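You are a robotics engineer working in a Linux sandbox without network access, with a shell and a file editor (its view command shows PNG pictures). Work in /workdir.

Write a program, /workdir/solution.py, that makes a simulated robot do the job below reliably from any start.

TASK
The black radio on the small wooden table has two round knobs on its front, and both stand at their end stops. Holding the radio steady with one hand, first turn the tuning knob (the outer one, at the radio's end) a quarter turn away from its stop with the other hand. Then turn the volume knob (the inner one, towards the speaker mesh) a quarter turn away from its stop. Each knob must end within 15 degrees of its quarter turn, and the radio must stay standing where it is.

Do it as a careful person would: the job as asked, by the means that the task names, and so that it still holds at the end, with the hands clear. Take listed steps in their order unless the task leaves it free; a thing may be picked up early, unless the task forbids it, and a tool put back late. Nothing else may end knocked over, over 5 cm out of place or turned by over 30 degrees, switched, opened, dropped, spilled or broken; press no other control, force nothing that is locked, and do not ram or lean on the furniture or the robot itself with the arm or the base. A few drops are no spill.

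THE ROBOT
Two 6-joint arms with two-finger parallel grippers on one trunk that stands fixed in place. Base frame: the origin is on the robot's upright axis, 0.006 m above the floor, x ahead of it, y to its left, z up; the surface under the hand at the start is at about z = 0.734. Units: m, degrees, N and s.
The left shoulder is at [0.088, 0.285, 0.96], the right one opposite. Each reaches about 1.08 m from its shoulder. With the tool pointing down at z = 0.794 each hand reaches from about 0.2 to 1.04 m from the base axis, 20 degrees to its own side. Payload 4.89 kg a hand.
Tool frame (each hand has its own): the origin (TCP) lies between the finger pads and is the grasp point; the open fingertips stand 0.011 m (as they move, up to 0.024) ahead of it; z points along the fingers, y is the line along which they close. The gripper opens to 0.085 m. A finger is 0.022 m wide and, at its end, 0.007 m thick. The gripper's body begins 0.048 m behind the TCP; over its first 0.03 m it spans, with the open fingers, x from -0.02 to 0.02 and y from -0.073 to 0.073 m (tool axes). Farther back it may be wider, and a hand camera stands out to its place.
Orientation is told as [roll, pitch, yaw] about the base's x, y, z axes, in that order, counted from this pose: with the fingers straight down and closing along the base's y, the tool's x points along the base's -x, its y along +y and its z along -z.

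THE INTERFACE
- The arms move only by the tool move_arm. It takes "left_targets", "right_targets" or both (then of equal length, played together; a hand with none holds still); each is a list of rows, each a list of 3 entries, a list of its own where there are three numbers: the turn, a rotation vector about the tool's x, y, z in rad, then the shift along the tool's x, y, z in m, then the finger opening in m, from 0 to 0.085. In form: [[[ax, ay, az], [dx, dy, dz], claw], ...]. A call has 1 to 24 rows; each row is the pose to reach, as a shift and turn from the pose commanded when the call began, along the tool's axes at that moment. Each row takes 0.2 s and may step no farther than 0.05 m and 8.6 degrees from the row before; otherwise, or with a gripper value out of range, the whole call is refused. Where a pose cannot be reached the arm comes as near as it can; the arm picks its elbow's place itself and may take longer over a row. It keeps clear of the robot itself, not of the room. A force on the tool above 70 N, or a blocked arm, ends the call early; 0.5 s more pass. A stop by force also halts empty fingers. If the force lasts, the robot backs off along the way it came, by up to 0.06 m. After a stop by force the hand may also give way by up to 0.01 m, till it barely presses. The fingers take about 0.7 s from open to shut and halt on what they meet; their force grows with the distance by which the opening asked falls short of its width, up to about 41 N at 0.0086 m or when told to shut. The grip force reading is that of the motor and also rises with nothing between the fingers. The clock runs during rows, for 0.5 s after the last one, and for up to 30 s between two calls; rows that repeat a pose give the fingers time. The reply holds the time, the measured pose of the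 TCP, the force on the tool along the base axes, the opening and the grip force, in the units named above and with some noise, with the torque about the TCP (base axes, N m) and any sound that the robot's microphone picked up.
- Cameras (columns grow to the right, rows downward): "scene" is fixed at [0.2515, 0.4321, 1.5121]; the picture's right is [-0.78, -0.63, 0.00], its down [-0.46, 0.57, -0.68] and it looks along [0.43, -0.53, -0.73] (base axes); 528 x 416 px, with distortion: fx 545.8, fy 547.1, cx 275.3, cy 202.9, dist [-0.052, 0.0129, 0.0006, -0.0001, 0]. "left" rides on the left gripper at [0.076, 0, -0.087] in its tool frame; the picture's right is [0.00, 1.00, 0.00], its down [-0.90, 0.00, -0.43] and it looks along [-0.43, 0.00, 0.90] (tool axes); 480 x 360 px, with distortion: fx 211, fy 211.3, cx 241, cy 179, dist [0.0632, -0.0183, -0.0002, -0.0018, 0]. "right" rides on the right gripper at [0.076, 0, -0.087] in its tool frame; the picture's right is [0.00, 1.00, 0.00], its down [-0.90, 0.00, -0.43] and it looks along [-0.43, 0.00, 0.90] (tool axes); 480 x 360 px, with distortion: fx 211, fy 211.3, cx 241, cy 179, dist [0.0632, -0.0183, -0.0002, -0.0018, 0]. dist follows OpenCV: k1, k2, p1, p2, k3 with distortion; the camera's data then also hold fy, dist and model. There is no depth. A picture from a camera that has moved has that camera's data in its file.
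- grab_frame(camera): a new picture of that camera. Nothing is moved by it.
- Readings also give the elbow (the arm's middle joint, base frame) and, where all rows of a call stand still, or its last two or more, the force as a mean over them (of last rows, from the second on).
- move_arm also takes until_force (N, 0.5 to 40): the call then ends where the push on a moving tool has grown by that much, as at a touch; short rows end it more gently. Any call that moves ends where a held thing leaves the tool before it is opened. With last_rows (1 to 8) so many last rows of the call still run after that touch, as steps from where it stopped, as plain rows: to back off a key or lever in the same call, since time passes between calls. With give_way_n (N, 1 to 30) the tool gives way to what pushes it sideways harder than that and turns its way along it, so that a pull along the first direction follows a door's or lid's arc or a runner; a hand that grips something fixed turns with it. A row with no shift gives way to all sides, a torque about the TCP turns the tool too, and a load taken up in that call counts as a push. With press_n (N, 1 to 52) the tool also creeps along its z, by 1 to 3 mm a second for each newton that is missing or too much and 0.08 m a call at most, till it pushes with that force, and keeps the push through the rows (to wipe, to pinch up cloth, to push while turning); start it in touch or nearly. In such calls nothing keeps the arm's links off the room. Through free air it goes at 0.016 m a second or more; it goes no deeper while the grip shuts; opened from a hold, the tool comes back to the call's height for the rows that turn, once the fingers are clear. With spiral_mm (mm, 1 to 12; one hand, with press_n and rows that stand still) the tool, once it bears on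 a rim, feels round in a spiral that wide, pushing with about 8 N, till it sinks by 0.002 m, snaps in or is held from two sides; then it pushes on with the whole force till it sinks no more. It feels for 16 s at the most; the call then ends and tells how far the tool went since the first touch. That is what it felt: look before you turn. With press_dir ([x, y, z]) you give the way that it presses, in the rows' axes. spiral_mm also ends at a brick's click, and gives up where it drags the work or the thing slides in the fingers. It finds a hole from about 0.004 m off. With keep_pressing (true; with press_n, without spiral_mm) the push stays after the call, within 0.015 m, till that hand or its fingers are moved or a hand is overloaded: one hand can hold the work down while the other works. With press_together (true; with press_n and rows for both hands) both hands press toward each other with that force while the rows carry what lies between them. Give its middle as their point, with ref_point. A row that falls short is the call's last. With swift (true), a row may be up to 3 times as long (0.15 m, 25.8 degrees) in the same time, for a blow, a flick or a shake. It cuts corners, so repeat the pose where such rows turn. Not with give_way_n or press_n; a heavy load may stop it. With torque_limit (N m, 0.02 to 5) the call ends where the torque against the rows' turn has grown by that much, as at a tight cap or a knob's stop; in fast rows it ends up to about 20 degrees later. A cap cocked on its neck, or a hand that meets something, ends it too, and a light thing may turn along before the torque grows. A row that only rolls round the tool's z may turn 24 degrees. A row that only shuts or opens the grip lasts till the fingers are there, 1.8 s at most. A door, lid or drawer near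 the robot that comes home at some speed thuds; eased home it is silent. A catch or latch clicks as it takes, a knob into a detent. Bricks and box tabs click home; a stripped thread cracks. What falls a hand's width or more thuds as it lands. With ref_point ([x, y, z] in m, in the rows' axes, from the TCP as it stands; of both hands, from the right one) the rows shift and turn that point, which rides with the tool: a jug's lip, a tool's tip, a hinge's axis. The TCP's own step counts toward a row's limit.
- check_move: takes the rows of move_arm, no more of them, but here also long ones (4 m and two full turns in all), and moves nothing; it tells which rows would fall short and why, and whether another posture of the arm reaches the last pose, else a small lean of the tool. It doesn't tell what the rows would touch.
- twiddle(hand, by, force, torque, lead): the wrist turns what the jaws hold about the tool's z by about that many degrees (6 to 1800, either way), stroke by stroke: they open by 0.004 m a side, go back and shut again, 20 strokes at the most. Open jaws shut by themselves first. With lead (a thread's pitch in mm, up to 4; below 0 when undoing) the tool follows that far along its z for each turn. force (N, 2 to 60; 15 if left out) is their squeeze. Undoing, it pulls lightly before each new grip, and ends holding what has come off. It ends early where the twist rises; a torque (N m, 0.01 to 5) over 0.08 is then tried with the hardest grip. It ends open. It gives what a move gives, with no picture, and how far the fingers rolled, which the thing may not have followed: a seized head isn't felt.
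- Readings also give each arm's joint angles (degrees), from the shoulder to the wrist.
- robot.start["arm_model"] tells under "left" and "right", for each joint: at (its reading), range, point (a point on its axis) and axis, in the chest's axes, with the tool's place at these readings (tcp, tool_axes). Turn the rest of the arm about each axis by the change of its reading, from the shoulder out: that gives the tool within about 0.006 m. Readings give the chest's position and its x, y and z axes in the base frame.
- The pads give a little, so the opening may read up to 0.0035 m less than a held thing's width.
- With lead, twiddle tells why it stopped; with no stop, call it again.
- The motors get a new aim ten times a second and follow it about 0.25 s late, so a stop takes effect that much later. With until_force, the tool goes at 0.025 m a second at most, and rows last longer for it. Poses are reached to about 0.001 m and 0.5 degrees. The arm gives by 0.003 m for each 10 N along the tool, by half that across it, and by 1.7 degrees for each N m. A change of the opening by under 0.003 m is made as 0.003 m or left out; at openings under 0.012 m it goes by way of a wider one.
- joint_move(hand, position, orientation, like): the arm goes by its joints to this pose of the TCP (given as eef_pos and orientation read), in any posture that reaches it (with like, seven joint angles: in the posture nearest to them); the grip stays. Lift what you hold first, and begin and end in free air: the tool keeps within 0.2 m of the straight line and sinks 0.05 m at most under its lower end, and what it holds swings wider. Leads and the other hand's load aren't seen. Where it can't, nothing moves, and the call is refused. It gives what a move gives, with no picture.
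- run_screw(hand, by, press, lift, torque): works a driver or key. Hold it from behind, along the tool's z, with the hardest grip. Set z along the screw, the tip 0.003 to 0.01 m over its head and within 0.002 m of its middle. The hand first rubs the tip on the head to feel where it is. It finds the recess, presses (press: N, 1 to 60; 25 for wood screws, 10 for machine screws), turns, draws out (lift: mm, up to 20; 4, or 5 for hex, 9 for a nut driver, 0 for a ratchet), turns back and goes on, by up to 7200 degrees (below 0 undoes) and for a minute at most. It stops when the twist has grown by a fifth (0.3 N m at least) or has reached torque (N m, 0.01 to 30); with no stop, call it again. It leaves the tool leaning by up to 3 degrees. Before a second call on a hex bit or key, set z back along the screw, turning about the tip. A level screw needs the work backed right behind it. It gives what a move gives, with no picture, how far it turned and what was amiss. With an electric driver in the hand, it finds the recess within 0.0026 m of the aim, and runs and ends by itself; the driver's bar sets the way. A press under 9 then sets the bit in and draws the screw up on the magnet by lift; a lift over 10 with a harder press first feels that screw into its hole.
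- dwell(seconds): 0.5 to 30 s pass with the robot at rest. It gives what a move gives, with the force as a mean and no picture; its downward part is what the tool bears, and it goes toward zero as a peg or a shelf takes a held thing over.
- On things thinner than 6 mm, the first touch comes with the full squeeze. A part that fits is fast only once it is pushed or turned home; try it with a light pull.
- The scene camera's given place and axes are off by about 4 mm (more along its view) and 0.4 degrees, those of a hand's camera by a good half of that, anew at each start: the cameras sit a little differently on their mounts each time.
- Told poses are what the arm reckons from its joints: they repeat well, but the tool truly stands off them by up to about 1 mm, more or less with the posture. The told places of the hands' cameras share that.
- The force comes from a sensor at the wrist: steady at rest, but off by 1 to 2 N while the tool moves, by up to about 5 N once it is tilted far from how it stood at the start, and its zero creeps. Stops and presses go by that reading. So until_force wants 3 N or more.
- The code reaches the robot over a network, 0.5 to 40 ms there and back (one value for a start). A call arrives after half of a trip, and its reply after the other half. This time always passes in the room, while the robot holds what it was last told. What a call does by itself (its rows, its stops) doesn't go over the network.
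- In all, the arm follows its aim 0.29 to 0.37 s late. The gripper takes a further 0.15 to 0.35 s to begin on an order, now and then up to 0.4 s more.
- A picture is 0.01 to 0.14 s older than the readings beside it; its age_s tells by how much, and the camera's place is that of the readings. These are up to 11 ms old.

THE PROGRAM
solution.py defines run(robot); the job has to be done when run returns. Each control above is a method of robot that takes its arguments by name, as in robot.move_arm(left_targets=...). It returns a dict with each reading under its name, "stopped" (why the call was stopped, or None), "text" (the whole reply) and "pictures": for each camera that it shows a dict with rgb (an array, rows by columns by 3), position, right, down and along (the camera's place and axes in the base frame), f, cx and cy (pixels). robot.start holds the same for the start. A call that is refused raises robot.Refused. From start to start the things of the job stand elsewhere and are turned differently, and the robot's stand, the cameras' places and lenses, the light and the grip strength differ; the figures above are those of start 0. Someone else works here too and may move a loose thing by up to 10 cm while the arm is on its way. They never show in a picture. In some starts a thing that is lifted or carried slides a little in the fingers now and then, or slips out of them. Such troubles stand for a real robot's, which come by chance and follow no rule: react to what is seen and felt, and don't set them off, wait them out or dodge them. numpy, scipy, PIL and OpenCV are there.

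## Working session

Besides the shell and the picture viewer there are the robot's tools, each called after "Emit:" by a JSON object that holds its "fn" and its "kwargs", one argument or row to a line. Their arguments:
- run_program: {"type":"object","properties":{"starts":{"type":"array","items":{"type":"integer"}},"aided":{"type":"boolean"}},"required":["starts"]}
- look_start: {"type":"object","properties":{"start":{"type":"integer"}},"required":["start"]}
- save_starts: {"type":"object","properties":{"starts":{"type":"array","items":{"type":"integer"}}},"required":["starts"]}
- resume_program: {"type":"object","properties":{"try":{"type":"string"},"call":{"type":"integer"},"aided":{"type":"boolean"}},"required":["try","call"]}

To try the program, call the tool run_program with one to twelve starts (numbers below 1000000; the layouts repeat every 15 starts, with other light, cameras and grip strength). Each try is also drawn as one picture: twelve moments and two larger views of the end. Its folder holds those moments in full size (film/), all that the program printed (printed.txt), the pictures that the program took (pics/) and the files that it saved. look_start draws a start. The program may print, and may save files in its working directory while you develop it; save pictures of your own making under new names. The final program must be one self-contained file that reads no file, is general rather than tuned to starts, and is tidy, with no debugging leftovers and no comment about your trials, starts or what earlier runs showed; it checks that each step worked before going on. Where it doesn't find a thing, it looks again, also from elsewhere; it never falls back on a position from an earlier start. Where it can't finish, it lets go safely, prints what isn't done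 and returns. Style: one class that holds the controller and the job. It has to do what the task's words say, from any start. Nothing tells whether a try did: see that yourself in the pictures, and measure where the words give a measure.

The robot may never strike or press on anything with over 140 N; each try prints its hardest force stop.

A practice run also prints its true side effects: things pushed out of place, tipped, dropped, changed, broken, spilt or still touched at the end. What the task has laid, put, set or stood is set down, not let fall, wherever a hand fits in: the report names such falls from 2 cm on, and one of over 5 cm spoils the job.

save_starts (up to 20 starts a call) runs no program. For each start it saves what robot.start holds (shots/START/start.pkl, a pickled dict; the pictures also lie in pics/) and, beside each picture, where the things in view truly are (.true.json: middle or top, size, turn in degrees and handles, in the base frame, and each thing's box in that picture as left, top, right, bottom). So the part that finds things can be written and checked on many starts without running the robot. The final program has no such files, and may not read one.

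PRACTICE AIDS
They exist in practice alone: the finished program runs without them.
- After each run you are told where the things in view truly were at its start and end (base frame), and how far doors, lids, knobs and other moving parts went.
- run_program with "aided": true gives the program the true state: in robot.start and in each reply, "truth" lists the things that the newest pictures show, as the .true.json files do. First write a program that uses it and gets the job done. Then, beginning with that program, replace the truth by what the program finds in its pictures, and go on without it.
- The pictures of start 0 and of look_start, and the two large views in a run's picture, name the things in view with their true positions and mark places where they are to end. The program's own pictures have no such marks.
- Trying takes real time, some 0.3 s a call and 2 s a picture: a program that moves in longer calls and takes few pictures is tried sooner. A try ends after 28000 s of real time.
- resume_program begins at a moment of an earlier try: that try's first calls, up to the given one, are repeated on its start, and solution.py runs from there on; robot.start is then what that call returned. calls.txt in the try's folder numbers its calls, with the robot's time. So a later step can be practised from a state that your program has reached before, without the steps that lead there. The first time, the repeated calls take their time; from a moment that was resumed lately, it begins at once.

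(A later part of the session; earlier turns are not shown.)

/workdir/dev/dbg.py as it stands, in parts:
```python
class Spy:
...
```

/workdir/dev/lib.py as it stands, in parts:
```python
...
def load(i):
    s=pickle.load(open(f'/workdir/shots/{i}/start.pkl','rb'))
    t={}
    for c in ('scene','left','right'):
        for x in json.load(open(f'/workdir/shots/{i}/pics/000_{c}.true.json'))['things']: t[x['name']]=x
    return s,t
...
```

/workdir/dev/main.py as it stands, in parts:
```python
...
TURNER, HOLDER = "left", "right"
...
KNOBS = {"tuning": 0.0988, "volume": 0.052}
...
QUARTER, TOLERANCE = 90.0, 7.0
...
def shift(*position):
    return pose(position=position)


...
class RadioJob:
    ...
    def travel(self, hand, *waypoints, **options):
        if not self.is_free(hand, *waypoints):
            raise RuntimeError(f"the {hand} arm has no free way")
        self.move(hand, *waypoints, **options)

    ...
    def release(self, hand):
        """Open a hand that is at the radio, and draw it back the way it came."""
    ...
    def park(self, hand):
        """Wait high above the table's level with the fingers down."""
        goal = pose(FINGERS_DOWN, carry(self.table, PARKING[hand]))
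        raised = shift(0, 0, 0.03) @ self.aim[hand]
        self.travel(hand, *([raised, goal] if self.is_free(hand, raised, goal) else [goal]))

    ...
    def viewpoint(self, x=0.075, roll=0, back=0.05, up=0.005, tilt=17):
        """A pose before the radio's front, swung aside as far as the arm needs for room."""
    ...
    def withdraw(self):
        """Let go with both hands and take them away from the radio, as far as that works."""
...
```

View /workdir/t.png

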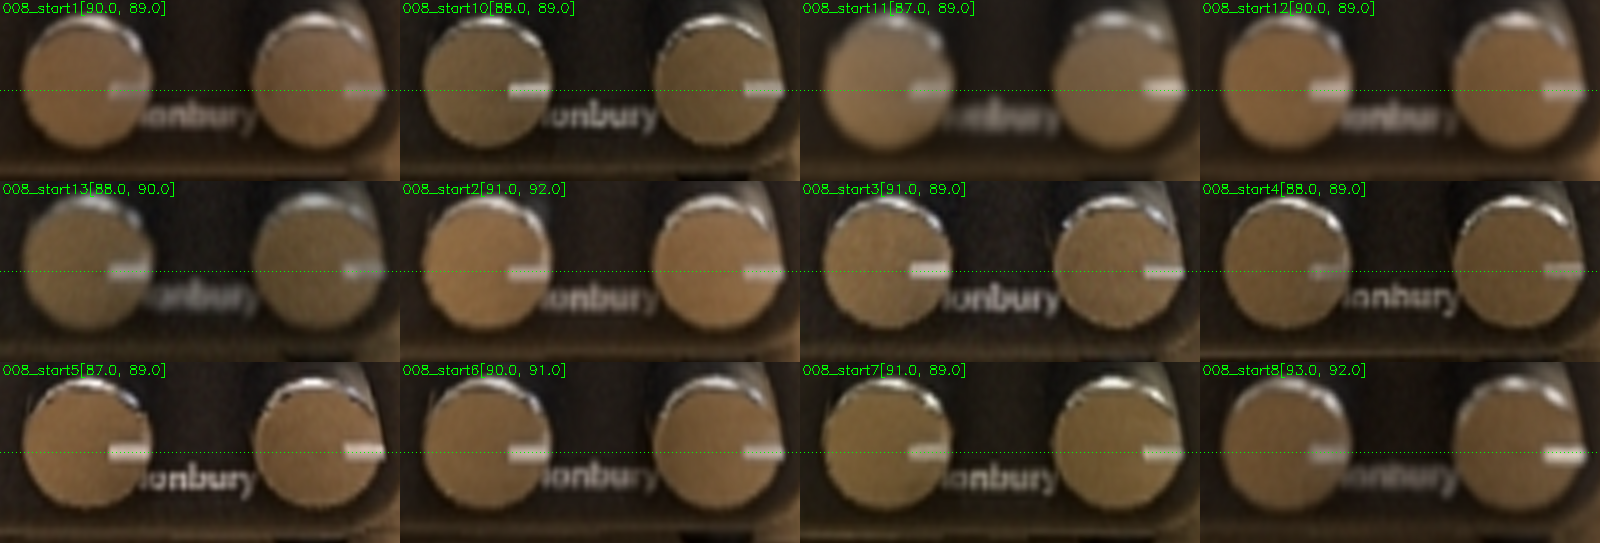

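View /workdir/runs/008_start8/film.png

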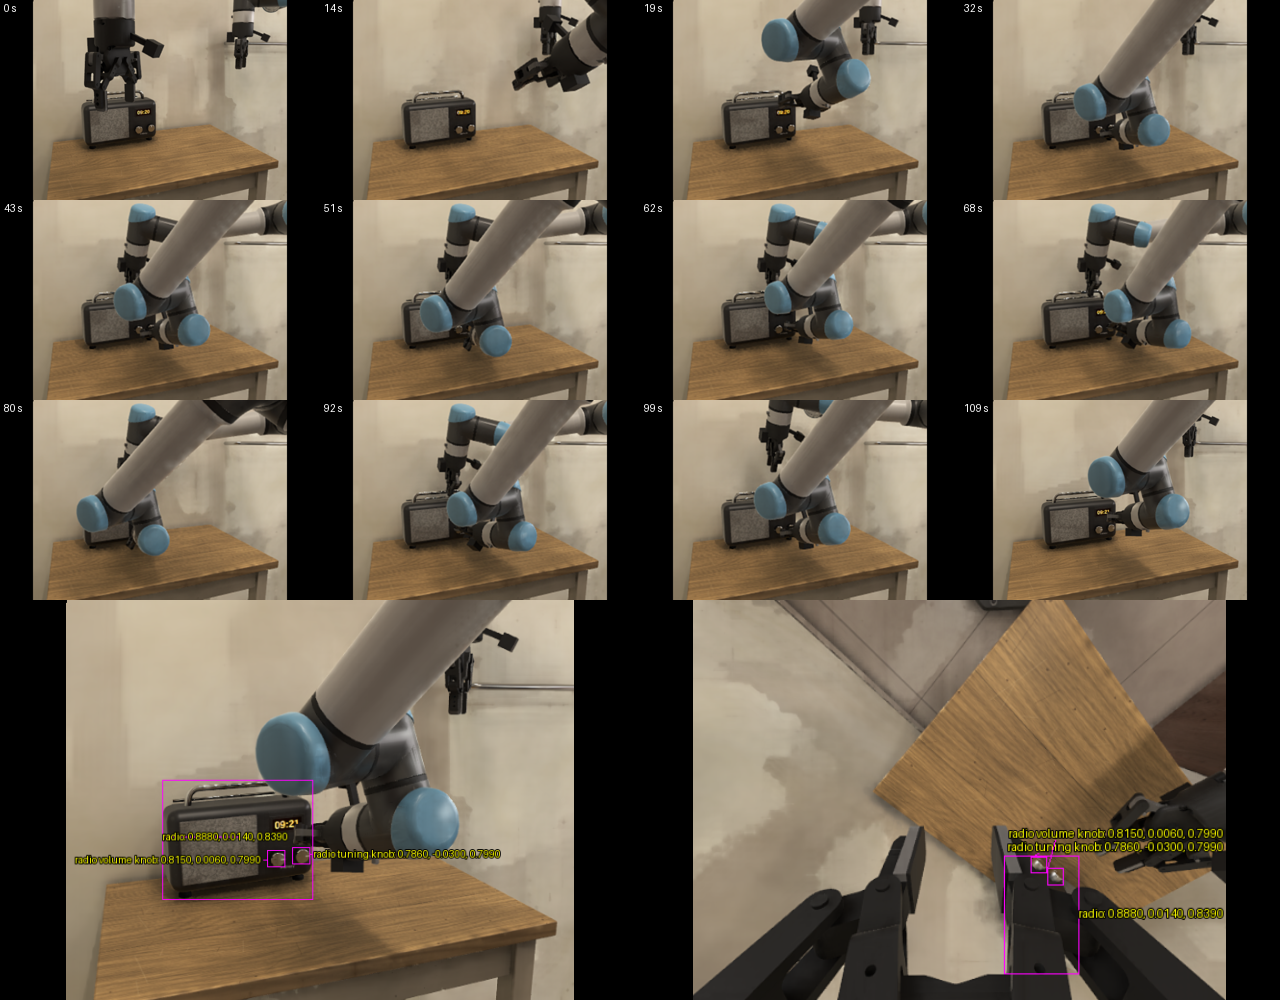

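```bash
cd /workdir && wc -l dev/main.py dev/dbg.py && sed -n 1,420p dev/main.py
```

```text
  693 dev/main.py
   29 dev/dbg.py
  722 total
"""Hold the radio by its handle; turn its tuning knob, then its volume knob, a quarter turn.

The right hand holds. The left hand looks and turns. Lengths are in m, angles in degrees.
Table frame: origin in the middle of the top, y towards the wall behind it, z up.
Radio frame: origin under its middle, x towards the end with the knobs, y to its back, z up.
Knob angles and rolls count clockwise, as seen from the front.
"""
import itertools

import cv2
import numpy as np
from numpy.linalg import inv, norm
from scipy.ndimage import gaussian_filter1d
from scipy.optimize import least_squares, minimize
from scipy.spatial.transform import Rotation
from scipy.special import expit

X, Y, Z = np.eye(3)
TURNER, HOLDER = "left", "right"
JOINTS = [0, 1, 3, 4, 5, 6]
FINGERS_DOWN = np.diag([-1.0, 1.0, -1.0])

# The table and what surrounds it, as boxes (middle, half size) in the table frame.
TABLE_HEIGHT = 0.74
TABLE_HALF = np.array([0.33, 0.215])
TABLE = np.array([[[0.0, 0.0, -0.2], [0.33, 0.22, 0.19]]])
WALLS = np.array([[[0.0, 0.735, 0.0], [2.0, 0.5, 2.0]],             # behind the table
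                  [[-0.945, 0.0, 0.0], [0.5, 2.0, 2.0]]])           # beside it, with the door
FITTINGS = np.array([[[-0.43, -0.51, 0.28], [0.045, 0.08, 0.015]],  # door lever
                     [[0.66, 0.2, 0.36], [0.27, 0.055, 0.01]]])     # towel rail
OBSTACLES = np.vstack([WALLS, FITTINGS])
AMPLE_ROOM = 0.04
PARKING = {HOLDER: [0.28, 0.02, 0.33], TURNER: [0.0, -0.42, 0.33]}
LOOKOUTS = (([0.03, -0.3, 0.27], 8, 30), ([0.03, -0.33, 0.3], 25, 42), ([0.14, -0.28, 0.3], 0, 38),
            ([0.0, -0.2, 0.27], 5, 25))  # place, yaw, tilt

# The radio's shape, in its own frame.
FRONT_Y = -0.0437
MESH_X, MESH_Z = (-0.1119, 0.0194), (0.0276, 0.1373)
DIGITS_X, DIGITS_Z = (0.052, 0.098), (0.106, 0.120)
KNOBS = {"tuning": 0.0988, "volume": 0.052}
KNOB_Z, KNOB_RIM_Y, POINTER_Y, KNOB_RADIUS = 0.0558, -0.058, -0.06, 0.013
HANDLE_Z = 0.184

QUARTER, TOLERANCE = 90.0, 7.0
# First and last roll of a stroke, and how much more room it must leave to be preferred.
STROKES = (((-45, 45), 0), ((-23, 23), 0.01), ((0, 46), 0.012), ((-46, 0), 0.012), ((20, 51), 0.016))
WIDE, ROUND_KNOB, ROUND_HANDLE = 0.085, 0.036, 0.036
TOUCH_FORCE, STOP_TORQUE = 8.0, 0.3

# Hand camera's error: shift (m), turn (rad) and the spread of bright edges (pixels).
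MOUNT_SIGMA = np.array([0.003, 0.003, 0.003, 0.005, 0.005, 0.005, 0.2])


def turn(axis, degrees):
    return cv2.Rodrigues(axis / norm(axis) * np.radians(degrees))[0]


def pose(rotation=np.eye(3), position=(0, 0, 0)):
    matrix = np.eye(4)
    matrix[:3, :3], matrix[:3, 3] = rotation, position
    return matrix


def shift(*position):
    return pose(position=position)


def carry(frame, points):
    return np.asarray(points, float) @ frame[:3, :3].T + frame[:3, 3]


def difference(start, goal):
    """Rotation vector and shift that lead from start to goal, in start's axes."""
    step = inv(start) @ goal
    return Rotation.from_matrix(step[:3, :3]).as_rotvec(), step[:3, 3]


def line(waypoints, step=0.02):
    """Poses in small steps from the first waypoint through the others."""
    poses = []
    for start, goal in zip(waypoints, waypoints[1:]):
        rotation, offset = difference(start, goal)
        count = 1 + int(max(norm(offset) / step, np.degrees(norm(rotation)) / 6))
        poses += [start @ pose(cv2.Rodrigues(rotation * part)[0], offset * part)
                  for part in np.arange(1, count + 1) / count]
    return poses


class RadioJob:
    """The controller and the job. A step that fails raises RuntimeError with the reason."""

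    def __init__(self, robot):
        self.robot = robot
        self.reading = robot.start
        self.arms = {hand: self.arm_model(hand) for hand in (TURNER, HOLDER)}
        self.aim = {hand: self.tool(hand) for hand in self.arms}
        self.opening = {hand: WIDE for hand in self.arms}
        self.way_out = {}
        self.wary = False
        self.mount = np.zeros(7)
        self.table = None
        self.radio = None
        self.stop_angle = {}
        self.direction = {knob: 1 for knob in KNOBS}
        self.turned = {knob: 0.0 for knob in KNOBS}

    # ----- Arm geometry -----

    def arm_model(self, hand):
        model = self.robot.start["arm_model"][hand]
        chest = pose(np.transpose(self.reading["chest axes"]), self.reading["chest position"])
        arm = {key: np.array(model[key])[JOINTS] for key in ("at", "range", "axis", "point")}
        arm["axis"] = arm["axis"] @ chest[:3, :3].T
        arm["point"] = carry(chest, arm["point"])
        arm["tool"] = chest @ pose(np.transpose(model["tool_axes"]), model["tcp"])
        return arm

    def tool(self, hand):
        rotation = Rotation.from_euler("xyz", self.reading[hand + "_orientation"], degrees=True)
        return pose(rotation.as_matrix() @ FINGERS_DOWN, self.reading[hand + "_eef_pos"])

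    def joints(self, hand):
        return np.array(self.reading[hand + "_joint angles"], float)[JOINTS]

    def forward(self, hand, joints):
        """The tool's pose, and each joint's axis and place."""
        arm, frame, axes, points = self.arms[hand], np.eye(4), [], []
        for axis, point, angle in zip(arm["axis"], arm["point"], joints - arm["at"]):
            axes.append(frame[:3, :3] @ axis)
            points.append(carry(frame, point))
            rotation = turn(axis, angle)
            frame = frame @ pose(rotation, point - rotation @ point)
        return frame @ arm["tool"], np.array(axes), np.array(points)

    def solve(self, hand, goal, seed):
        """Joint angles for goal in seed's posture, off limits and straight joints; or None."""
        joints, (low, high) = seed.copy(), self.arms[hand]["range"].T
        for _ in range(25):
            tool, axes, points = self.forward(hand, joints)
            twist = cv2.Rodrigues(goal[:3, :3] @ tool[:3, :3].T)[0].ravel()
            error = np.r_[goal[:3, 3] - tool[:3, 3], 0.3 * twist]
            if norm(error) < 5e-4:
                bent = joints[2] > 18 and joints[4] * np.sign(seed[4]) > 14
                return joints if bent and np.all((joints > low + 4) & (joints < high - 4)) else None
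            slope = np.vstack([np.cross(axes, tool[:3, 3] - points).T, 0.3 * axes.T])
            step = np.degrees(np.linalg.solve(slope.T @ slope + 1e-5 * np.eye(6), slope.T @ error))
            joints += step * min(1, 20 / abs(step).max())
        return None

    def hull(self, hand, joints):
        """Balls (x, y, z, radius) that cover the arm and the hand, but for the fingers."""
        tool, _, (_, shoulder, elbow, wrist1, wrist2, _) = self.forward(hand, joints)
        wrist3 = carry(tool, [0, 0, -0.242])
        out = (wrist1 - wrist2) / norm(wrist1 - wrist2)
        rods = [(shoulder, elbow - 0.131 * out, 0.06, 6), (elbow - 0.15 * out, elbow, 0.07, 3),
                (elbow, wrist1, 0.042, 10), (wrist1, wrist2, 0.042, 4), (wrist2, wrist3, 0.042, 4)]
        for start, end, radius, count in (([0, 0, -0.242], [0, 0, -0.115], 0.042, 5),
                                          ([-0.035, 0, -0.11], [0.08, 0, -0.095], 0.025, 5),
                                          ([0, -0.05, -0.06], [0, 0.05, -0.06], 0.021, 5),
                                          ([0, -0.04, -0.03], [0, 0.04, -0.03], 0.015, 2)):
            rods.append((carry(tool, start), carry(tool, end), radius, count))
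        balls = [np.c_[np.linspace(a, b, count), [radius] * count] for a, b, radius, count in rods]
        caps = [wrist1 + 0.02 * out, wrist2 + 0.18 * (wrist2 - wrist3), carry(tool, [0, 0, -0.26])]
        return np.vstack(balls + [np.c_[caps, [0.054] * 3]])

    def sweep(self, hand, poses):
        """The arm's hulls along these poses, or None if it cannot follow them."""
        joints, hulls = self.joints(hand), []
        for goal in poses:
            joints = self.solve(hand, goal, joints)
            if joints is None:
                return None
            hulls.append(self.hull(hand, joints))
        return np.vstack(hulls)

    @staticmethod
    def gap_to_boxes(balls, frame, boxes):
        outside = abs(carry(inv(frame), balls[:, None, :3]) - boxes[:, 0]) - boxes[:, 1]
        return (norm(np.maximum(outside, 0), axis=2) - balls[:, 3:]).min()

    def clearance(self, hand, poses, other=None):
        """The least gap to the obstacles and the other arm (or its given hulls) along poses."""
        balls = self.sweep(hand, poses)
        if balls is None or self.gap_to_boxes(balls, self.table, TABLE) < 0:
            return -np.inf
        if other is None:
            partner = HOLDER if hand == TURNER else TURNER
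            other = self.hull(partner, self.joints(partner))
        apart = norm(balls[:, None, :3] - other[:, :3], axis=2) - balls[:, 3:] - other[:, 3]
        return min(apart.min(), self.gap_to_boxes(balls, self.table, OBSTACLES))

    # ----- Motion -----

    def follow(self, hand, poses, opening=None, **limits):
        """Lead a hand through poses. Returns why it did not get to the last one, or None."""
        if opening is not None:
            self.opening[hand] = opening
        poses = poses + poses[-1:] * 2
        for first in range(0, len(poses), 24):
            part = poses[first:first + 24]
            steps = [difference(self.aim[hand], goal) for goal in part]
            rows = [[spin.tolist(), offset.tolist(), self.opening[hand]] for spin, offset in steps]
            self.reading = self.robot.move_arm(**{hand + "_targets": rows}, **limits)
            self.aim[hand] = part[-1]
            trouble = self.reading["stopped"] or self.off_aim(hand)
            if trouble:
                self.aim[hand] = self.tool(hand)
                return trouble
        return None

    def off_aim(self, hand):
        rotation, offset = difference(self.aim[hand], self.tool(hand))
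        if norm(offset) > 0.008 or np.degrees(norm(rotation)) > 4:
            return f"it fell short by {norm(offset):.3f} m"
        return None

    def try_move(self, hand, *waypoints, step=0.02, opening=None, gently=False):
        """Move in straight lines; on meeting something, back off a little and return why.

        Gentle moves end at a light touch. Once anything has been met, all moves are gentle.
        """
        path = [self.aim[hand]] + line([self.aim[hand], *waypoints], step)
        limits = {"until_force": TOUCH_FORCE} if gently or self.wary else {}
        trouble = self.follow(hand, path[1:], opening, **limits)
        if trouble:
            self.wary = True
            reached = np.argmin([norm(goal[:3, 3] - self.aim[hand][:3, 3]) for goal in path])
            back = path[max(0, reached - round(0.02 / step))]
            self.follow(hand, line([self.aim[hand], back]), until_force=TOUCH_FORCE)
        return trouble

    def move(self, hand, *waypoints, **options):
        trouble = self.try_move(hand, *waypoints, **options)
        if trouble:
            raise RuntimeError(f"the {hand} hand did not get through: {trouble}")

    def is_free(self, hand, *waypoints):
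        """Whether the way leaves a gap all along, or at least gets no tighter than it is."""
        here = self.aim[hand]
        gap = self.clearance(hand, line([here, *waypoints]))
        return gap > min(0.003, self.clearance(hand, [here]) - 0.003)

    def travel(self, hand, *waypoints, **options):
        if not self.is_free(hand, *waypoints):
            raise RuntimeError(f"the {hand} arm has no free way")
        self.move(hand, *waypoints, **options)

    def set_jaws(self, hand, opening):
        """Open or shut the fingers; returns the width at which they come to rest."""
        width = np.inf
        for _ in range(4):
            self.follow(hand, [self.aim[hand]], opening)
            before, width = width, self.reading[hand + "_gripper_width"]
            if abs(width - opening) < 0.001 or abs(width - before) < 0.0005:
                break
        return width

    def release(self, hand):
        """Open a hand that is at the radio, and draw it back the way it came."""
        if hand in self.way_out:
            opening, waypoints = self.way_out[hand]
            if self.set_jaws(hand, opening) < opening - 0.005:
                raise RuntimeError(f"the {hand} hand does not open")
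            self.move(hand, *waypoints, step=0.01)
            del self.way_out[hand]

    def get_clear(self, hand):
        """Feel the way off the walls and above the radio's height.

        A fitting that lies between the fingers is left upwards, any other sideways.
        """
        here = self.aim[hand]
        x, y, z = carry(inv(self.table), here[:3, 3])
        inside = [np.clip(x, -0.25, 0.4), min(y, 0.04)]
        sideways = [[*inside, z + 0.005], [*inside, max(z + 0.005, 0.26)]]
        upwards = [[x, y, z + 0.09], [*inside, z + 0.09]]
        throat = np.array([[*carry(here, [0, 0, -0.03]), 0.042]])
        astride = self.gap_to_boxes(throat, self.table, FITTINGS) < 0
        for route in (upwards, sideways) if astride else (sideways, upwards):
            waypoints = [pose(here[:3, :3], place) for place in carry(self.table, route)]
            if not self.try_move(hand, here, *waypoints, step=0.004, gently=True):
                return
        raise RuntimeError(f"the {hand} hand is hemmed in")

    def park(self, hand):
        """Wait high above the table's level with the fingers down."""
        goal = pose(FINGERS_DOWN, carry(self.table, PARKING[hand]))
        raised = shift(0, 0, 0.03) @ self.aim[hand]
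        self.travel(hand, *([raised, goal] if self.is_free(hand, raised, goal) else [goal]))

    def go_to_lookout(self, place, yaw, tilt):
        """Face the table from a distance, with the wrist swung over so that it rides high."""
        goal = self.table @ pose(turn(Z, yaw) @ self.facing(tilt), place)
        if self.joints(TURNER)[4] < 0:
            self.travel(TURNER, goal, opening=WIDE)
            return
        for hand in (HOLDER, TURNER):
            self.get_clear(hand)
            self.park(hand)
        joints = self.solve(TURNER, goal, np.array([0.0, 0.0, 120.0, 10.0, -60.0, 0.0]))
        if joints is None:
            raise RuntimeError("the place to look from is out of reach")
        angles = Rotation.from_matrix(goal[:3, :3] @ FINGERS_DOWN).as_euler("xyz", degrees=True)
        self.reading = self.robot.joint_move(
            hand=TURNER, position=goal[:3, 3].tolist(), orientation=angles.tolist(),
            like=np.insert(joints, 2, 0).tolist())
        self.aim[TURNER] = goal
        trouble = self.reading["stopped"] or self.off_aim(TURNER)
        if trouble:
            self.aim[TURNER] = self.tool(TURNER)
            raise RuntimeError(f"the wrist did not swing over: {trouble}")

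    # ----- Poses at the radio -----

    @staticmethod
    def facing(tilt, roll=0):
        """Tool axes: pointing along y with the camera on top, tilted down, then rolled about y."""
        return turn(Y, roll) @ turn(X, -tilt) @ np.column_stack([Z, X, Y])

    def at_front(self, x, roll=0, back=0, up=0, tilt=17):
        """The turning hand with its fingertips round a knob at x, or drawn back from there."""
        fingertips = pose(self.facing(tilt, roll), [x, FRONT_Y - 0.0062 - back, KNOB_Z + up])
        return self.radio @ fingertips @ shift(-0.002, 0, -0.0235)

    def viewpoint(self, x=0.075, roll=0, back=0.05, up=0.005, tilt=17):
        """A pose before the radio's front, swung aside as far as the arm needs for room."""
        straight = self.at_front(x, roll, back, up, tilt)

        def room(goal):
            balls = self.sweep(TURNER, [goal])
            if balls is None:
                return -np.inf
            return min(AMPLE_ROOM, self.gap_to_boxes(balls, self.table, OBSTACLES))

        return max((pose(turn(Z, yaw) @ straight[:3, :3], straight[:3, 3]) for yaw in (0, 10, 20, 30)),
                   key=room)

    def way_to_handle(self, x, lean, pitch):
        """The holding hand above, before and on the handle, leaning to the front and the end."""
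        axes = turn(X, lean) @ turn(Y, pitch) @ np.column_stack([X, -Y, -Z])
        grasp = self.radio @ pose(axes, [x, 0, HANDLE_Z]) @ shift(0, 0, -0.012)
        return [shift(0, 0, 0.04) @ grasp @ shift(0, 0, -0.06), grasp @ shift(0, 0, -0.045), grasp]

    def plan(self):
        """Choose the way to the handle and the rolls of a stroke that leave the arms most room."""
        ways = [self.way_to_handle(x, lean, pitch) for lean, pitch, x in
                itertools.product((0, 10, 20, 28, 35, 42), (0, 15, 30, 40), (0.015, 0.04))]
        best = (-np.inf, None, None)
        for rolls, cost in STROKES:
            work = [self.viewpoint()] + [self.at_front(x, roll, back) for x, back, roll in itertools.product(
                KNOBS.values(), (0.03, 0), np.linspace(*rolls, 3))]
            turner = self.sweep(TURNER, work)
            if turner is None:
                continue
            limit = min(AMPLE_ROOM, self.gap_to_boxes(turner, self.table, OBSTACLES))
            for way in ways:
                if limit - cost <= best[0]:
                    break
                gap = min(limit, self.clearance(HOLDER, way[-1:], turner))
                if gap - cost > best[0]:
                    gap = min(gap, self.clearance(HOLDER, line([self.aim[HOLDER], *way], 0.04)))
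                if gap - cost > best[0] and gap > 0.004:
                    best = (gap - cost, way, rolls)
        if best[1] is None:
            raise RuntimeError("the arms have no room to work at the radio")
        return best[1:]

    # ----- Pictures -----

    @staticmethod
    def make_view(picture):
        """A picture freed of its distortion, with its camera's matrix and pose."""
        lens = np.array([[picture["f"], 0, picture["cx"]],
                         [0, picture.get("fy", picture["f"]), picture["cy"]], [0, 0, 1]], float)
        rgb = np.asarray(picture["rgb"], np.float32)
        maps = cv2.initUndistortRectifyMap(lens, np.array(picture.get("dist", np.zeros(5)), float),
                                           None, lens, rgb.shape[1::-1], cv2.CV_32FC1)
        rgb = cv2.remap(rgb, *maps, cv2.INTER_CUBIC, borderMode=cv2.BORDER_REPLICATE).clip(0, 255)
        axes = np.column_stack([picture[key] for key in ("right", "down", "along")])
        return {"rgb": rgb, "grey": rgb.mean(axis=2), "lens": lens,
                "pose": pose(axes, picture["position"])}

    def look(self, camera=TURNER):
        return self.make_view(self.robot.grab_frame(camera=camera)["pictures"][camera])

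    @staticmethod
    def projection(view, mount):
        camera = view["pose"] @ pose(cv2.Rodrigues(mount[3:6])[0], mount[:3])
        return view["lens"] @ inv(camera)[:3]

    def pixels(self, view, points, mount=np.zeros(7)):
        rays = carry(self.projection(view, mount), points)
        return np.clip(rays[..., :2] / np.maximum(rays[..., 2:], 1e-6), -1e4, 1e4)

    @staticmethod
    def sample(image, pixels):
        return cv2.remap(image, pixels.astype(np.float32), None, cv2.INTER_CUBIC)

    @staticmethod
    def wood(view):
        """Per pixel: 1 for the table's wood, below 0 for anything else that is lit, 0 for dark."""
        rgb = cv2.GaussianBlur(view["rgb"], (0, 0), 0.8) + 4
        yellow, lit = np.log(rgb[..., 1] / rgb[..., 2]), rgb[..., 1] > 60
        likely = yellow[lit & (yellow > 0.3)]
        level = np.median(likely) if likely.size > 800 else 0.42
        return (lit * np.where(yellow > level - 0.1, 1, -0.9)).astype(np.float32)

    def find_table(self, views, height):
        """Fit the table's top to the wood seen at this height; tells whether it was found."""
        cell, size = 0.005, 400
        x, y = np.meshgrid(np.arange(size) * cell - 0.3, np.arange(size) * cell - 1.0)
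        level = np.dstack([x, y, np.full_like(x, height)])
        votes = sum(self.sample(self.wood(view), self.pixels(view, level)) for view in views)
        window = tuple(int(side) for side in 2 * TABLE_HALF / cell)
        found = []
        for yaw in range(0, 180, 3):
            spin = cv2.getRotationMatrix2D((size / 2, size / 2), yaw, 1)
            means = cv2.blur(cv2.warpAffine(votes, spin, (size, size)), window)
            _, score, _, spot = cv2.minMaxLoc(means)
```

```bash
cd /workdir && sed -n 420,900p dev/main.py; echo ------; cat dev/dbg.py
```

```text
            _, score, _, spot = cv2.minMaxLoc(means)
            middle = cv2.invertAffineTransform(spin) @ [*spot, 1] * cell + level[0, 0, :2]
            found.append((score, *middle, np.radians(yaw)))
        score, *guess = max(found)
        if score < 0.3:
            return False
        near = np.hypot(x - guess[0], y - guess[1]) < 0.5
        points, weights = level[near], votes[near]

        def frame(values):
            return pose(turn(Z, np.degrees(values[2])), [*values[:2], height])

        def misfit(values):
            inside = TABLE_HALF - abs(carry(inv(frame(values)), points)[:, :2])
            return -np.mean(weights * expit(inside / 0.003).prod(axis=1))

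        simplex = guess + np.vstack([np.zeros(3), 0.02 * np.eye(3)])
        table = frame(minimize(misfit, guess, method="Nelder-Mead",
                               options={"initial_simplex": simplex, "xatol": 5e-4}).x)
        self.table = table if table[:3, 1] @ table[:3, 3] > 0 else table @ pose(turn(Z, 180))
        return True

    def search_radio(self, view):
        """The pose on the table at which a sketch of the radio's front best matches the view."""
        cell = 0.003
        x, z = np.meshgrid(np.arange(-0.12, 0.121, cell), np.arange(0.15, 0.02, -cell))
        sketch = np.zeros(x.shape, np.float32)
        for (left, right), (low, high) in ((MESH_X, MESH_Z), (DIGITS_X, DIGITS_Z)):
            sketch[(x > left) & (x < right) & (z > low) & (z < high)] = 1
        for knob_x in KNOBS.values():
            sketch[np.hypot(x - knob_x, z - KNOB_Z + 0.012) < KNOB_RADIUS] = 1  # seen from above
        sketch = cv2.GaussianBlur(sketch, (0, 0), 1)
        image = cv2.GaussianBlur(np.log(view["grey"] + 20), (0, 0), 1)
        projection, found = self.projection(view, self.mount), []
        for yaw, depth in itertools.product(range(-48, 49, 4), np.arange(-0.3, 0.3, 0.008)):
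            corner = self.table @ pose(turn(Z, yaw)) @ shift(-0.42, depth, 0.195)
            plane = projection @ np.column_stack([cell * corner[:, 0], -cell * corner[:, 2], corner[:, 3]])
            strip = cv2.warpPerspective(image, plane, (280, len(sketch) + 30),
                                        flags=cv2.INTER_LINEAR | cv2.WARP_INVERSE_MAP,
                                        borderMode=cv2.BORDER_REPLICATE)
            match = cv2.matchTemplate(strip, sketch, cv2.TM_CCOEFF_NORMED)
            _, score, _, (column, row) = cv2.minMaxLoc(match)
            found.append((score, corner @ shift(column * cell - x[0, 0], -FRONT_Y, -row * cell - z[0, 0])))
        return max(found, key=lambda entry: entry[0])[1]

    @staticmethod
    def outline():
        """Points on the edges of the mesh and the knobs, with their outward normals."""
        marks = []
        for side, sign in enumerate((-1, 1)):
            marks += [([MESH_X[side], FRONT_Y, z], sign * X) for z in np.linspace(*MESH_Z, 16)[1:-1]]
            marks += [([x, FRONT_Y, MESH_Z[side]], sign * Z) for x in np.linspace(*MESH_X, 18)[1:-1]]
        for x, angle in itertools.product(KNOBS.values(), range(60, 301, 20)):
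            normal = turn(Y, angle) @ Z
            marks.append(([x, KNOB_RIM_Y, KNOB_Z] + KNOB_RADIUS * normal, normal))
        return np.swapaxes(marks, 0, 1)

    def find_edges(self, view, radio, reach):
        """Look for a step from bright to dark within reach pixels of each point of the outline.

        Returns the points, pixels and picture normals of those found, and how many were in view.
        """
        points, normals = self.outline()
        spots, ahead, outside = (self.pixels(view, carry(radio, points + offset), self.mount)
                                 for offset in (0, 0.0015 * np.cross(normals, Y), 0.001 * normals))
        along = ahead - spots
        across = along[:, ::-1] * [1, -1] / (norm(along, axis=1, keepdims=True) + 1e-9)
        across *= np.sign(np.sum(across * (outside - spots), axis=1, keepdims=True))
        steps = np.arange(-reach - 3, reach + 3.1, 0.25)
        lines = spots[:, None] + steps[:, None] * across[:, None]
        profile = np.mean([self.sample(view["grey"], lines + part * along[:, None])
                           for part in np.linspace(-1, 1, 5)], axis=0)
        fall = -4 * gaussian_filter1d(profile, 3, order=1, axis=1)
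        peak = fall[:, 12:-12].argmax(axis=1) + 12
        before, top, after = (fall[np.arange(len(peak)), peak + k] for k in (-1, 0, 1))
        distance = steps[peak] + 0.125 * (before - after) / np.minimum(before - 2 * top + after, -1e-6)
        above_fingers = [view["grey"].shape[1] - 18, view["lens"][1, 2] + 0.1 * view["lens"][1, 1]]
        in_view = np.all((spots > 18) & (spots < above_fingers), axis=1)
        good = in_view & (top > np.maximum(before, after)) & (top > 3)
        return points[good], (spots + distance[:, None] * across)[good], across[good], in_view.sum()

    def fit_radio(self, views, guess, calibrate=False):
        """Fit the radio's pose, and on request the camera's error, to the edges in the views.

        The result is kept only if the outline lies on edges in every view; tells whether it does.
        """
        def unpack(values):
            radio = guess @ pose(turn(Z, np.degrees(values[3])), values[:3])
            return radio, values[4:] if calibrate else self.mount

        def errors(values):
            radio, mount = unpack(values)
            return [np.sum((self.pixels(view, carry(radio, points), mount) - spots) * across, axis=1)
                    + mount[6] for view, (points, spots, across, _) in zip(views, edges)]

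        def residuals(values):
            return np.concatenate(errors(values) + [0.5 * unpack(values)[1] / MOUNT_SIGMA])

        values, old_mount = np.r_[np.zeros(4), self.mount if calibrate else []], self.mount
        for reach in (9, 5, 3, 2):
            edges = [self.find_edges(view, unpack(values)[0], reach) for view in views]
            values = least_squares(residuals, values, loss="cauchy", f_scale=reach / 5, x_scale=0.003).x
            radio, self.mount = unpack(values)
        if any(np.sum(abs(error) < 0.8) < max(20, 0.65 * seen[3]) for error, seen in zip(errors(values), edges)):
            self.mount = old_mount
            return False
        self.radio = radio
        return True

    def read_pointer(self, view, knob):
        """The angle of the white line on a knob's face, or None if it does not stand out."""
        angles = np.arange(360)
        outward = Rotation.from_rotvec(np.outer(np.radians(angles), Y)).apply(Z)[:, None]
        spokes = [KNOBS[knob], POINTER_Y, KNOB_Z] + np.linspace(0.0035, 0.009, 8)[:, None] * outward
        blue = np.ascontiguousarray(view["rgb"][..., 2])
        left, middle, right = (
            self.sample(blue, self.pixels(view, carry(self.radio, spokes + side * np.cross(Y, outward)), self.mount))
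            for side in (-0.0028, 0, 0.0028))
        ridge = np.median(middle - np.maximum(left, right), axis=1)
        ridge = gaussian_filter1d(ridge, 3, mode="wrap")
        best = ridge.argmax()
        rival = np.roll(ridge, -best)[35:-35].max()
        return float(best) if ridge[best] > max(6, 2 * rival) else None

    # ----- The job -----

    def locate_table(self):
        views = [self.make_view(picture) for picture in self.robot.start["pictures"].values()]
        if not self.find_table(views, TABLE_HEIGHT):
            self.move(TURNER, shift(-0.1, 0, 0.04) @ self.aim[TURNER], gently=True)
            if not self.find_table([self.look(name) for name in ("scene", TURNER, HOLDER)], TABLE_HEIGHT):
                raise RuntimeError("the table is not to be seen")

    def locate_radio(self):
        """Find the radio from afar, then measure it and the camera's error from close by."""
        for lookout in LOOKOUTS:
            self.go_to_lookout(*lookout)
            views = [self.look()]
            if self.fit_radio(views, self.search_radio(views[0])):
                break
        else:
            raise RuntimeError("the radio is not to be seen")
        for x, roll, back, up, tilt in ((0.06, 15, 0.11, 0.1, 25), (0.05, 0, 0.075, 0.03, 6),
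                                        (0.03, 60, 0.06, 0.05, 17), (0.1, -40, 0.06, 0.04, 17)):
            goal = self.viewpoint(x, roll, back, up, tilt)
            if self.clearance(TURNER, line([self.aim[TURNER], goal])) > 0.025:
                self.move(TURNER, goal)
                views.append(self.look())
                if not self.fit_radio(views, self.radio, calibrate=True):
                    raise RuntimeError("the radio is no longer seen where it stood")
        self.find_table([views[0], self.look(HOLDER)], self.radio[2, 3])

    def check_radio(self, allowed):
        """Measure the radio anew and make sure that it has not moved; returns the view."""
        before = self.radio
        for _ in range(2):
            view = self.look()
            if self.fit_radio([view], before):
                ends = [[-0.1, 0, 0.1], [0.1, 0, 0.1]]
                if norm(carry(self.radio, ends) - carry(before, ends), axis=1).max() < allowed:
                    return view
        raise RuntimeError("the radio is no longer seen where it stood")

    def take_handle(self, way):
        above, before, grasp = way
        self.travel(HOLDER, above, opening=ROUND_HANDLE)
        self.check_radio(0.004)
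        self.way_out[HOLDER] = (ROUND_HANDLE, [before, above])
        self.move(HOLDER, before, gently=True)
        self.check_radio(0.004)
        self.move(HOLDER, grasp, gently=True)
        self.check_radio(0.004)
        self.set_jaws(HOLDER, 0)
        self.check_hold()
        self.check_radio(0.01)

    def check_hold(self):
        if not 0.005 < self.reading[HOLDER + "_gripper_width"] < 0.026:
            raise RuntimeError("the handle is not in the fingers")

    def measure_knob(self, knob):
        """See how far the knob stands from its stop, from other places too if need be."""
        for place in ((), (KNOBS[knob], 20, 0.05, 0.03), (0.09, 0, 0.075, 0.02, 10)):
            self.travel(TURNER, self.viewpoint(*place), opening=ROUND_KNOB)
            angle = self.read_pointer(self.check_radio(0.01), knob)
            if angle is not None:
                stop = self.stop_angle.setdefault(knob, angle)
                self.turned[knob] = (angle - stop + 180) % 360 - 180
                return
        raise RuntimeError(f"the {knob} knob's pointer cannot be read")

    def missing(self, knob):
        return self.direction[knob] * QUARTER - self.turned[knob]

    def stroke(self, knob, first, last):
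        """Grip the knob at one roll, turn to the other and let go; tells whether it resisted."""
        x = KNOBS[knob]
        self.check_hold()
        self.travel(TURNER, self.at_front(x, first, 0.03), opening=ROUND_KNOB)
        self.way_out[TURNER] = (ROUND_KNOB, [self.aim[TURNER]])
        self.move(TURNER, self.at_front(x, first), step=0.004, gently=True)
        if abs(self.set_jaws(TURNER, 0) - 2 * KNOB_RADIUS) > 0.006:
            raise RuntimeError(f"the {knob} knob is not in the fingers")
        self.check_hold()
        poses = [self.at_front(x, roll) for roll in np.linspace(first, last, 2 + int(abs(last - first) / 3.8))]
        for row in range(1, len(poses), 8):  # in parts, as the torque's zero drifts with the roll
            trouble = self.follow(TURNER, poses[row:row + 8], torque_limit=STOP_TORQUE)
            if trouble:
                break
        self.way_out[TURNER] = (ROUND_KNOB, [shift(*-0.03 * self.radio[:3, 1]) @ self.aim[TURNER]])
        self.release(TURNER)
        return bool(trouble)

    def turn_knob(self, knob, rolls):
        """Turn stroke by stroke until the pointer stands a quarter turn from its stop."""
        middle, span = np.mean(rolls), np.ptp(rolls)
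        self.measure_knob(knob)
        for _ in range(5):
            if abs(self.missing(knob)) <= TOLERANCE:
                return
            angle = np.clip(self.missing(knob), -span, span)
            resisted = self.stroke(knob, middle - angle / 2, middle + angle / 2)
            self.measure_knob(knob)
            if resisted and abs(self.turned[knob]) <= TOLERANCE:
                self.direction[knob] *= -1
        if abs(self.missing(knob)) > TOLERANCE:
            raise RuntimeError(f"the {knob} knob does not follow the fingers")

    def work(self):
        if self.table is None:
            self.locate_table()
        self.locate_radio()
        self.travel(TURNER, self.viewpoint(), opening=ROUND_KNOB)
        self.check_radio(0.01)
        way, rolls = self.plan()
        self.take_handle(way)
        for knob in KNOBS:
            self.turn_knob(knob, rolls)
        self.release(HOLDER)
        for knob in KNOBS:
            self.measure_knob(knob)
            if abs(self.missing(knob)) > 1.5 * TOLERANCE:
                raise RuntimeError(f"the {knob} knob has not kept its place")

    def withdraw(self):
        """Let go with both hands and take them away from the radio, as far as that works."""
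        steps = [lambda: self.release(TURNER), lambda: self.release(HOLDER)]
        if self.radio is not None:
            steps += [lambda: TURNER in self.way_out or self.travel(TURNER, self.viewpoint(0.075, 10, 0.1, 0.06)),
                      lambda: HOLDER in self.way_out or self.park(HOLDER)]
        for step in steps:
            try:
                step()
            except (RuntimeError, self.robot.Refused) as trouble:
                print(f"While letting go: {trouble}.")

    def run(self):
        for _ in range(5):
            try:
                self.work()
            except (RuntimeError, self.robot.Refused) as trouble:
                print(f"Interrupted: {trouble}.")
            else:
                print("Done:", ", ".join(f"{knob} knob turned by {abs(angle):.0f} degrees"
                                         for knob, angle in self.turned.items()))
                return
            finally:
                self.withdraw()
        left = [f"the {knob} knob's quarter turn" for knob in KNOBS if abs(self.missing(knob)) > TOLERANCE]
        print("Not done:", ", ".join(left) or "the last check of the radio")


def run(robot):
    RadioJob(robot).run()
------


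class Spy:
    def __init__(s, robot):
        s.r = robot; s.start = robot.start; s.Refused = robot.Refused; s.log = []; s.lines = []
    def __getattr__(s, name):
        def call(**k):
            import inspect
            r = getattr(s.r, name)(**k); j = s.job
            who = [f.function for f in inspect.stack()[1:6] if f.function not in ('follow', 'move', 'travel', 'look')][:2]
            if name == 'grab_frame':
                s.log.append(dict(pic=r['pictures'][k['camera']], cam=k['camera'], who=who, radio=j.radio, mount=j.mount, table=j.table, truth=r.get('truth')))
                return r
            h = 'R' if 'right_targets' in k else 'L'
            R = j.radio[:3, :3] if j.radio is not None else np.eye(3)
            f = lambda key, n: ' '.join(f'{v:.{n}f}' for v in np.array(r[key]) @ R)
            s.lines.append(f"{r['clock']} {h} {'/'.join(who)} w {r['left_gripper_width']} {r['right_gripper_width']} LF {f('left_ft_force',1)} LT {f('left_wrist_torque',2)} RF {f('right_ft_force',1)} RT {f('right_wrist_torque',2)} {r['stopped'] or ''} {[l for l in r['text'].split(chr(10)) if 'sound' in l or 'heard' in l] or ''}")
            return r
        return call


def run(robot):
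    import pickle
    spy = Spy(robot); job = spy.job = RadioJob(spy)
    try:
        job.run()
    finally:
        open('trace.txt', 'w').write('\n'.join(spy.lines) + '\n')
        pickle.dump(spy.log, open('log.pkl', 'wb'))
```

```bash
cd /workdir && cp dev/main.py dev/main_v2.py && python - <<'EOF'
import re
s=open('dev/main.py').read()
s=s.replace("QUARTER, TOLERANCE = 90.0, 7.0\n","QUARTER = 90.0\nTOLERANCE, LAST_TOLERANCE = 9.0, 12.0  # on the pointer: while turning, and at the last check\n")
s=s.replace("> 1.5 * TOLERANCE:","> LAST_TOLERANCE:")
old=s[s.index("    def withdraw(self):"):s.index("    def run(self):")]
new='''    def withdraw(self):
        """Let go with both hands and take them away from the radio, as far as that works."""
        if self.radio is None:
            return
        for hand in (TURNER, HOLDER):
            try:
                self.release(hand)
                if hand == TURNER:
                    self.travel(hand, self.viewpoint(roll=10, back=0.1, up=0.06))
                else:
                    self.park(hand)
            except (RuntimeError, self.robot.Refused) as trouble:
                print(f"While letting go: {trouble}.")

'''
s=s.replace(old,new)
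open('dev/main.py','w').write(s)
EOF
cat > dev/inject.py <<'EOF'


class Faulty(RadioJob):
    """Test only: one fault per try, picked from the start's own readings."""
    def __init__(s, robot):
        super().__init__(robot)
        s.mode = MODES[int(abs(robot.start['left_eef_pos'][0]) * 1e4) % len(MODES)]
        s.fired = False
        print('MODE', s.mode)
        if s.mode == 'wrongway':
            s.direction = {k: -1 for k in KNOBS}
    def fire(s, mode):
        if s.mode == mode and not s.fired:
            s.fired = True
            return True
    def plan(s):
        if s.fire('shift_before_plan'):
            s.radio = s.radio @ shift(-0.05, -0.02, 0)
        return super().plan()
    def fit_radio(s, views, guess, calibrate=False):
        if len(views) == 3 and s.fire('shift_in_calib'):
            views[-1] = dict(views[-1], pose=shift(0.02, 0.03, 0) @ views[-1]['pose'])
        return super().fit_radio(views, guess, calibrate)
    def follow(s, hand, poses, opening=None, **limits):
        r = super().follow(hand, poses, opening, **limits)
        if 'torque_limit' in limits and s.fire('midturn'):
            raise RuntimeError('injected mid-turn')
        return r


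def run(robot):
    import pickle
    spy = Spy(robot); job = spy.job = Faulty(spy)
    try:
        job.run()
    finally:
        open('trace.txt', 'w').write('\n'.join(spy.lines) + '\n')
        pickle.dump(spy.log, open('log.pkl', 'wb'))
MODES = ['wrongway', 'shift_before_plan', 'shift_in_calib', 'midturn']
EOF
cat dev/main.py dev/dbg.py dev/inject.py > solution.py
cd dev && python - <<'EOF'
import pickle
M=['wrongway', 'shift_before_plan', 'shift_in_calib', 'midturn']
for i in range(14,32):
    s=pickle.load(open(f'../shots/{i}/start.pkl','rb'))
    print(i, M[int(abs(s['left_eef_pos'][0])*1e4)%4])
EOF
```

```text
14 shift_before_plan
15 shift_in_calib
16 shift_before_plan
17 midturn
18 shift_before_plan
19 shift_before_plan
20 midturn
21 wrongway
22 wrongway
23 midturn
24 wrongway
25 midturn
26 wrongway
27 midturn
28 wrongway
29 shift_in_calib
30 midturn
31 wrongway
```

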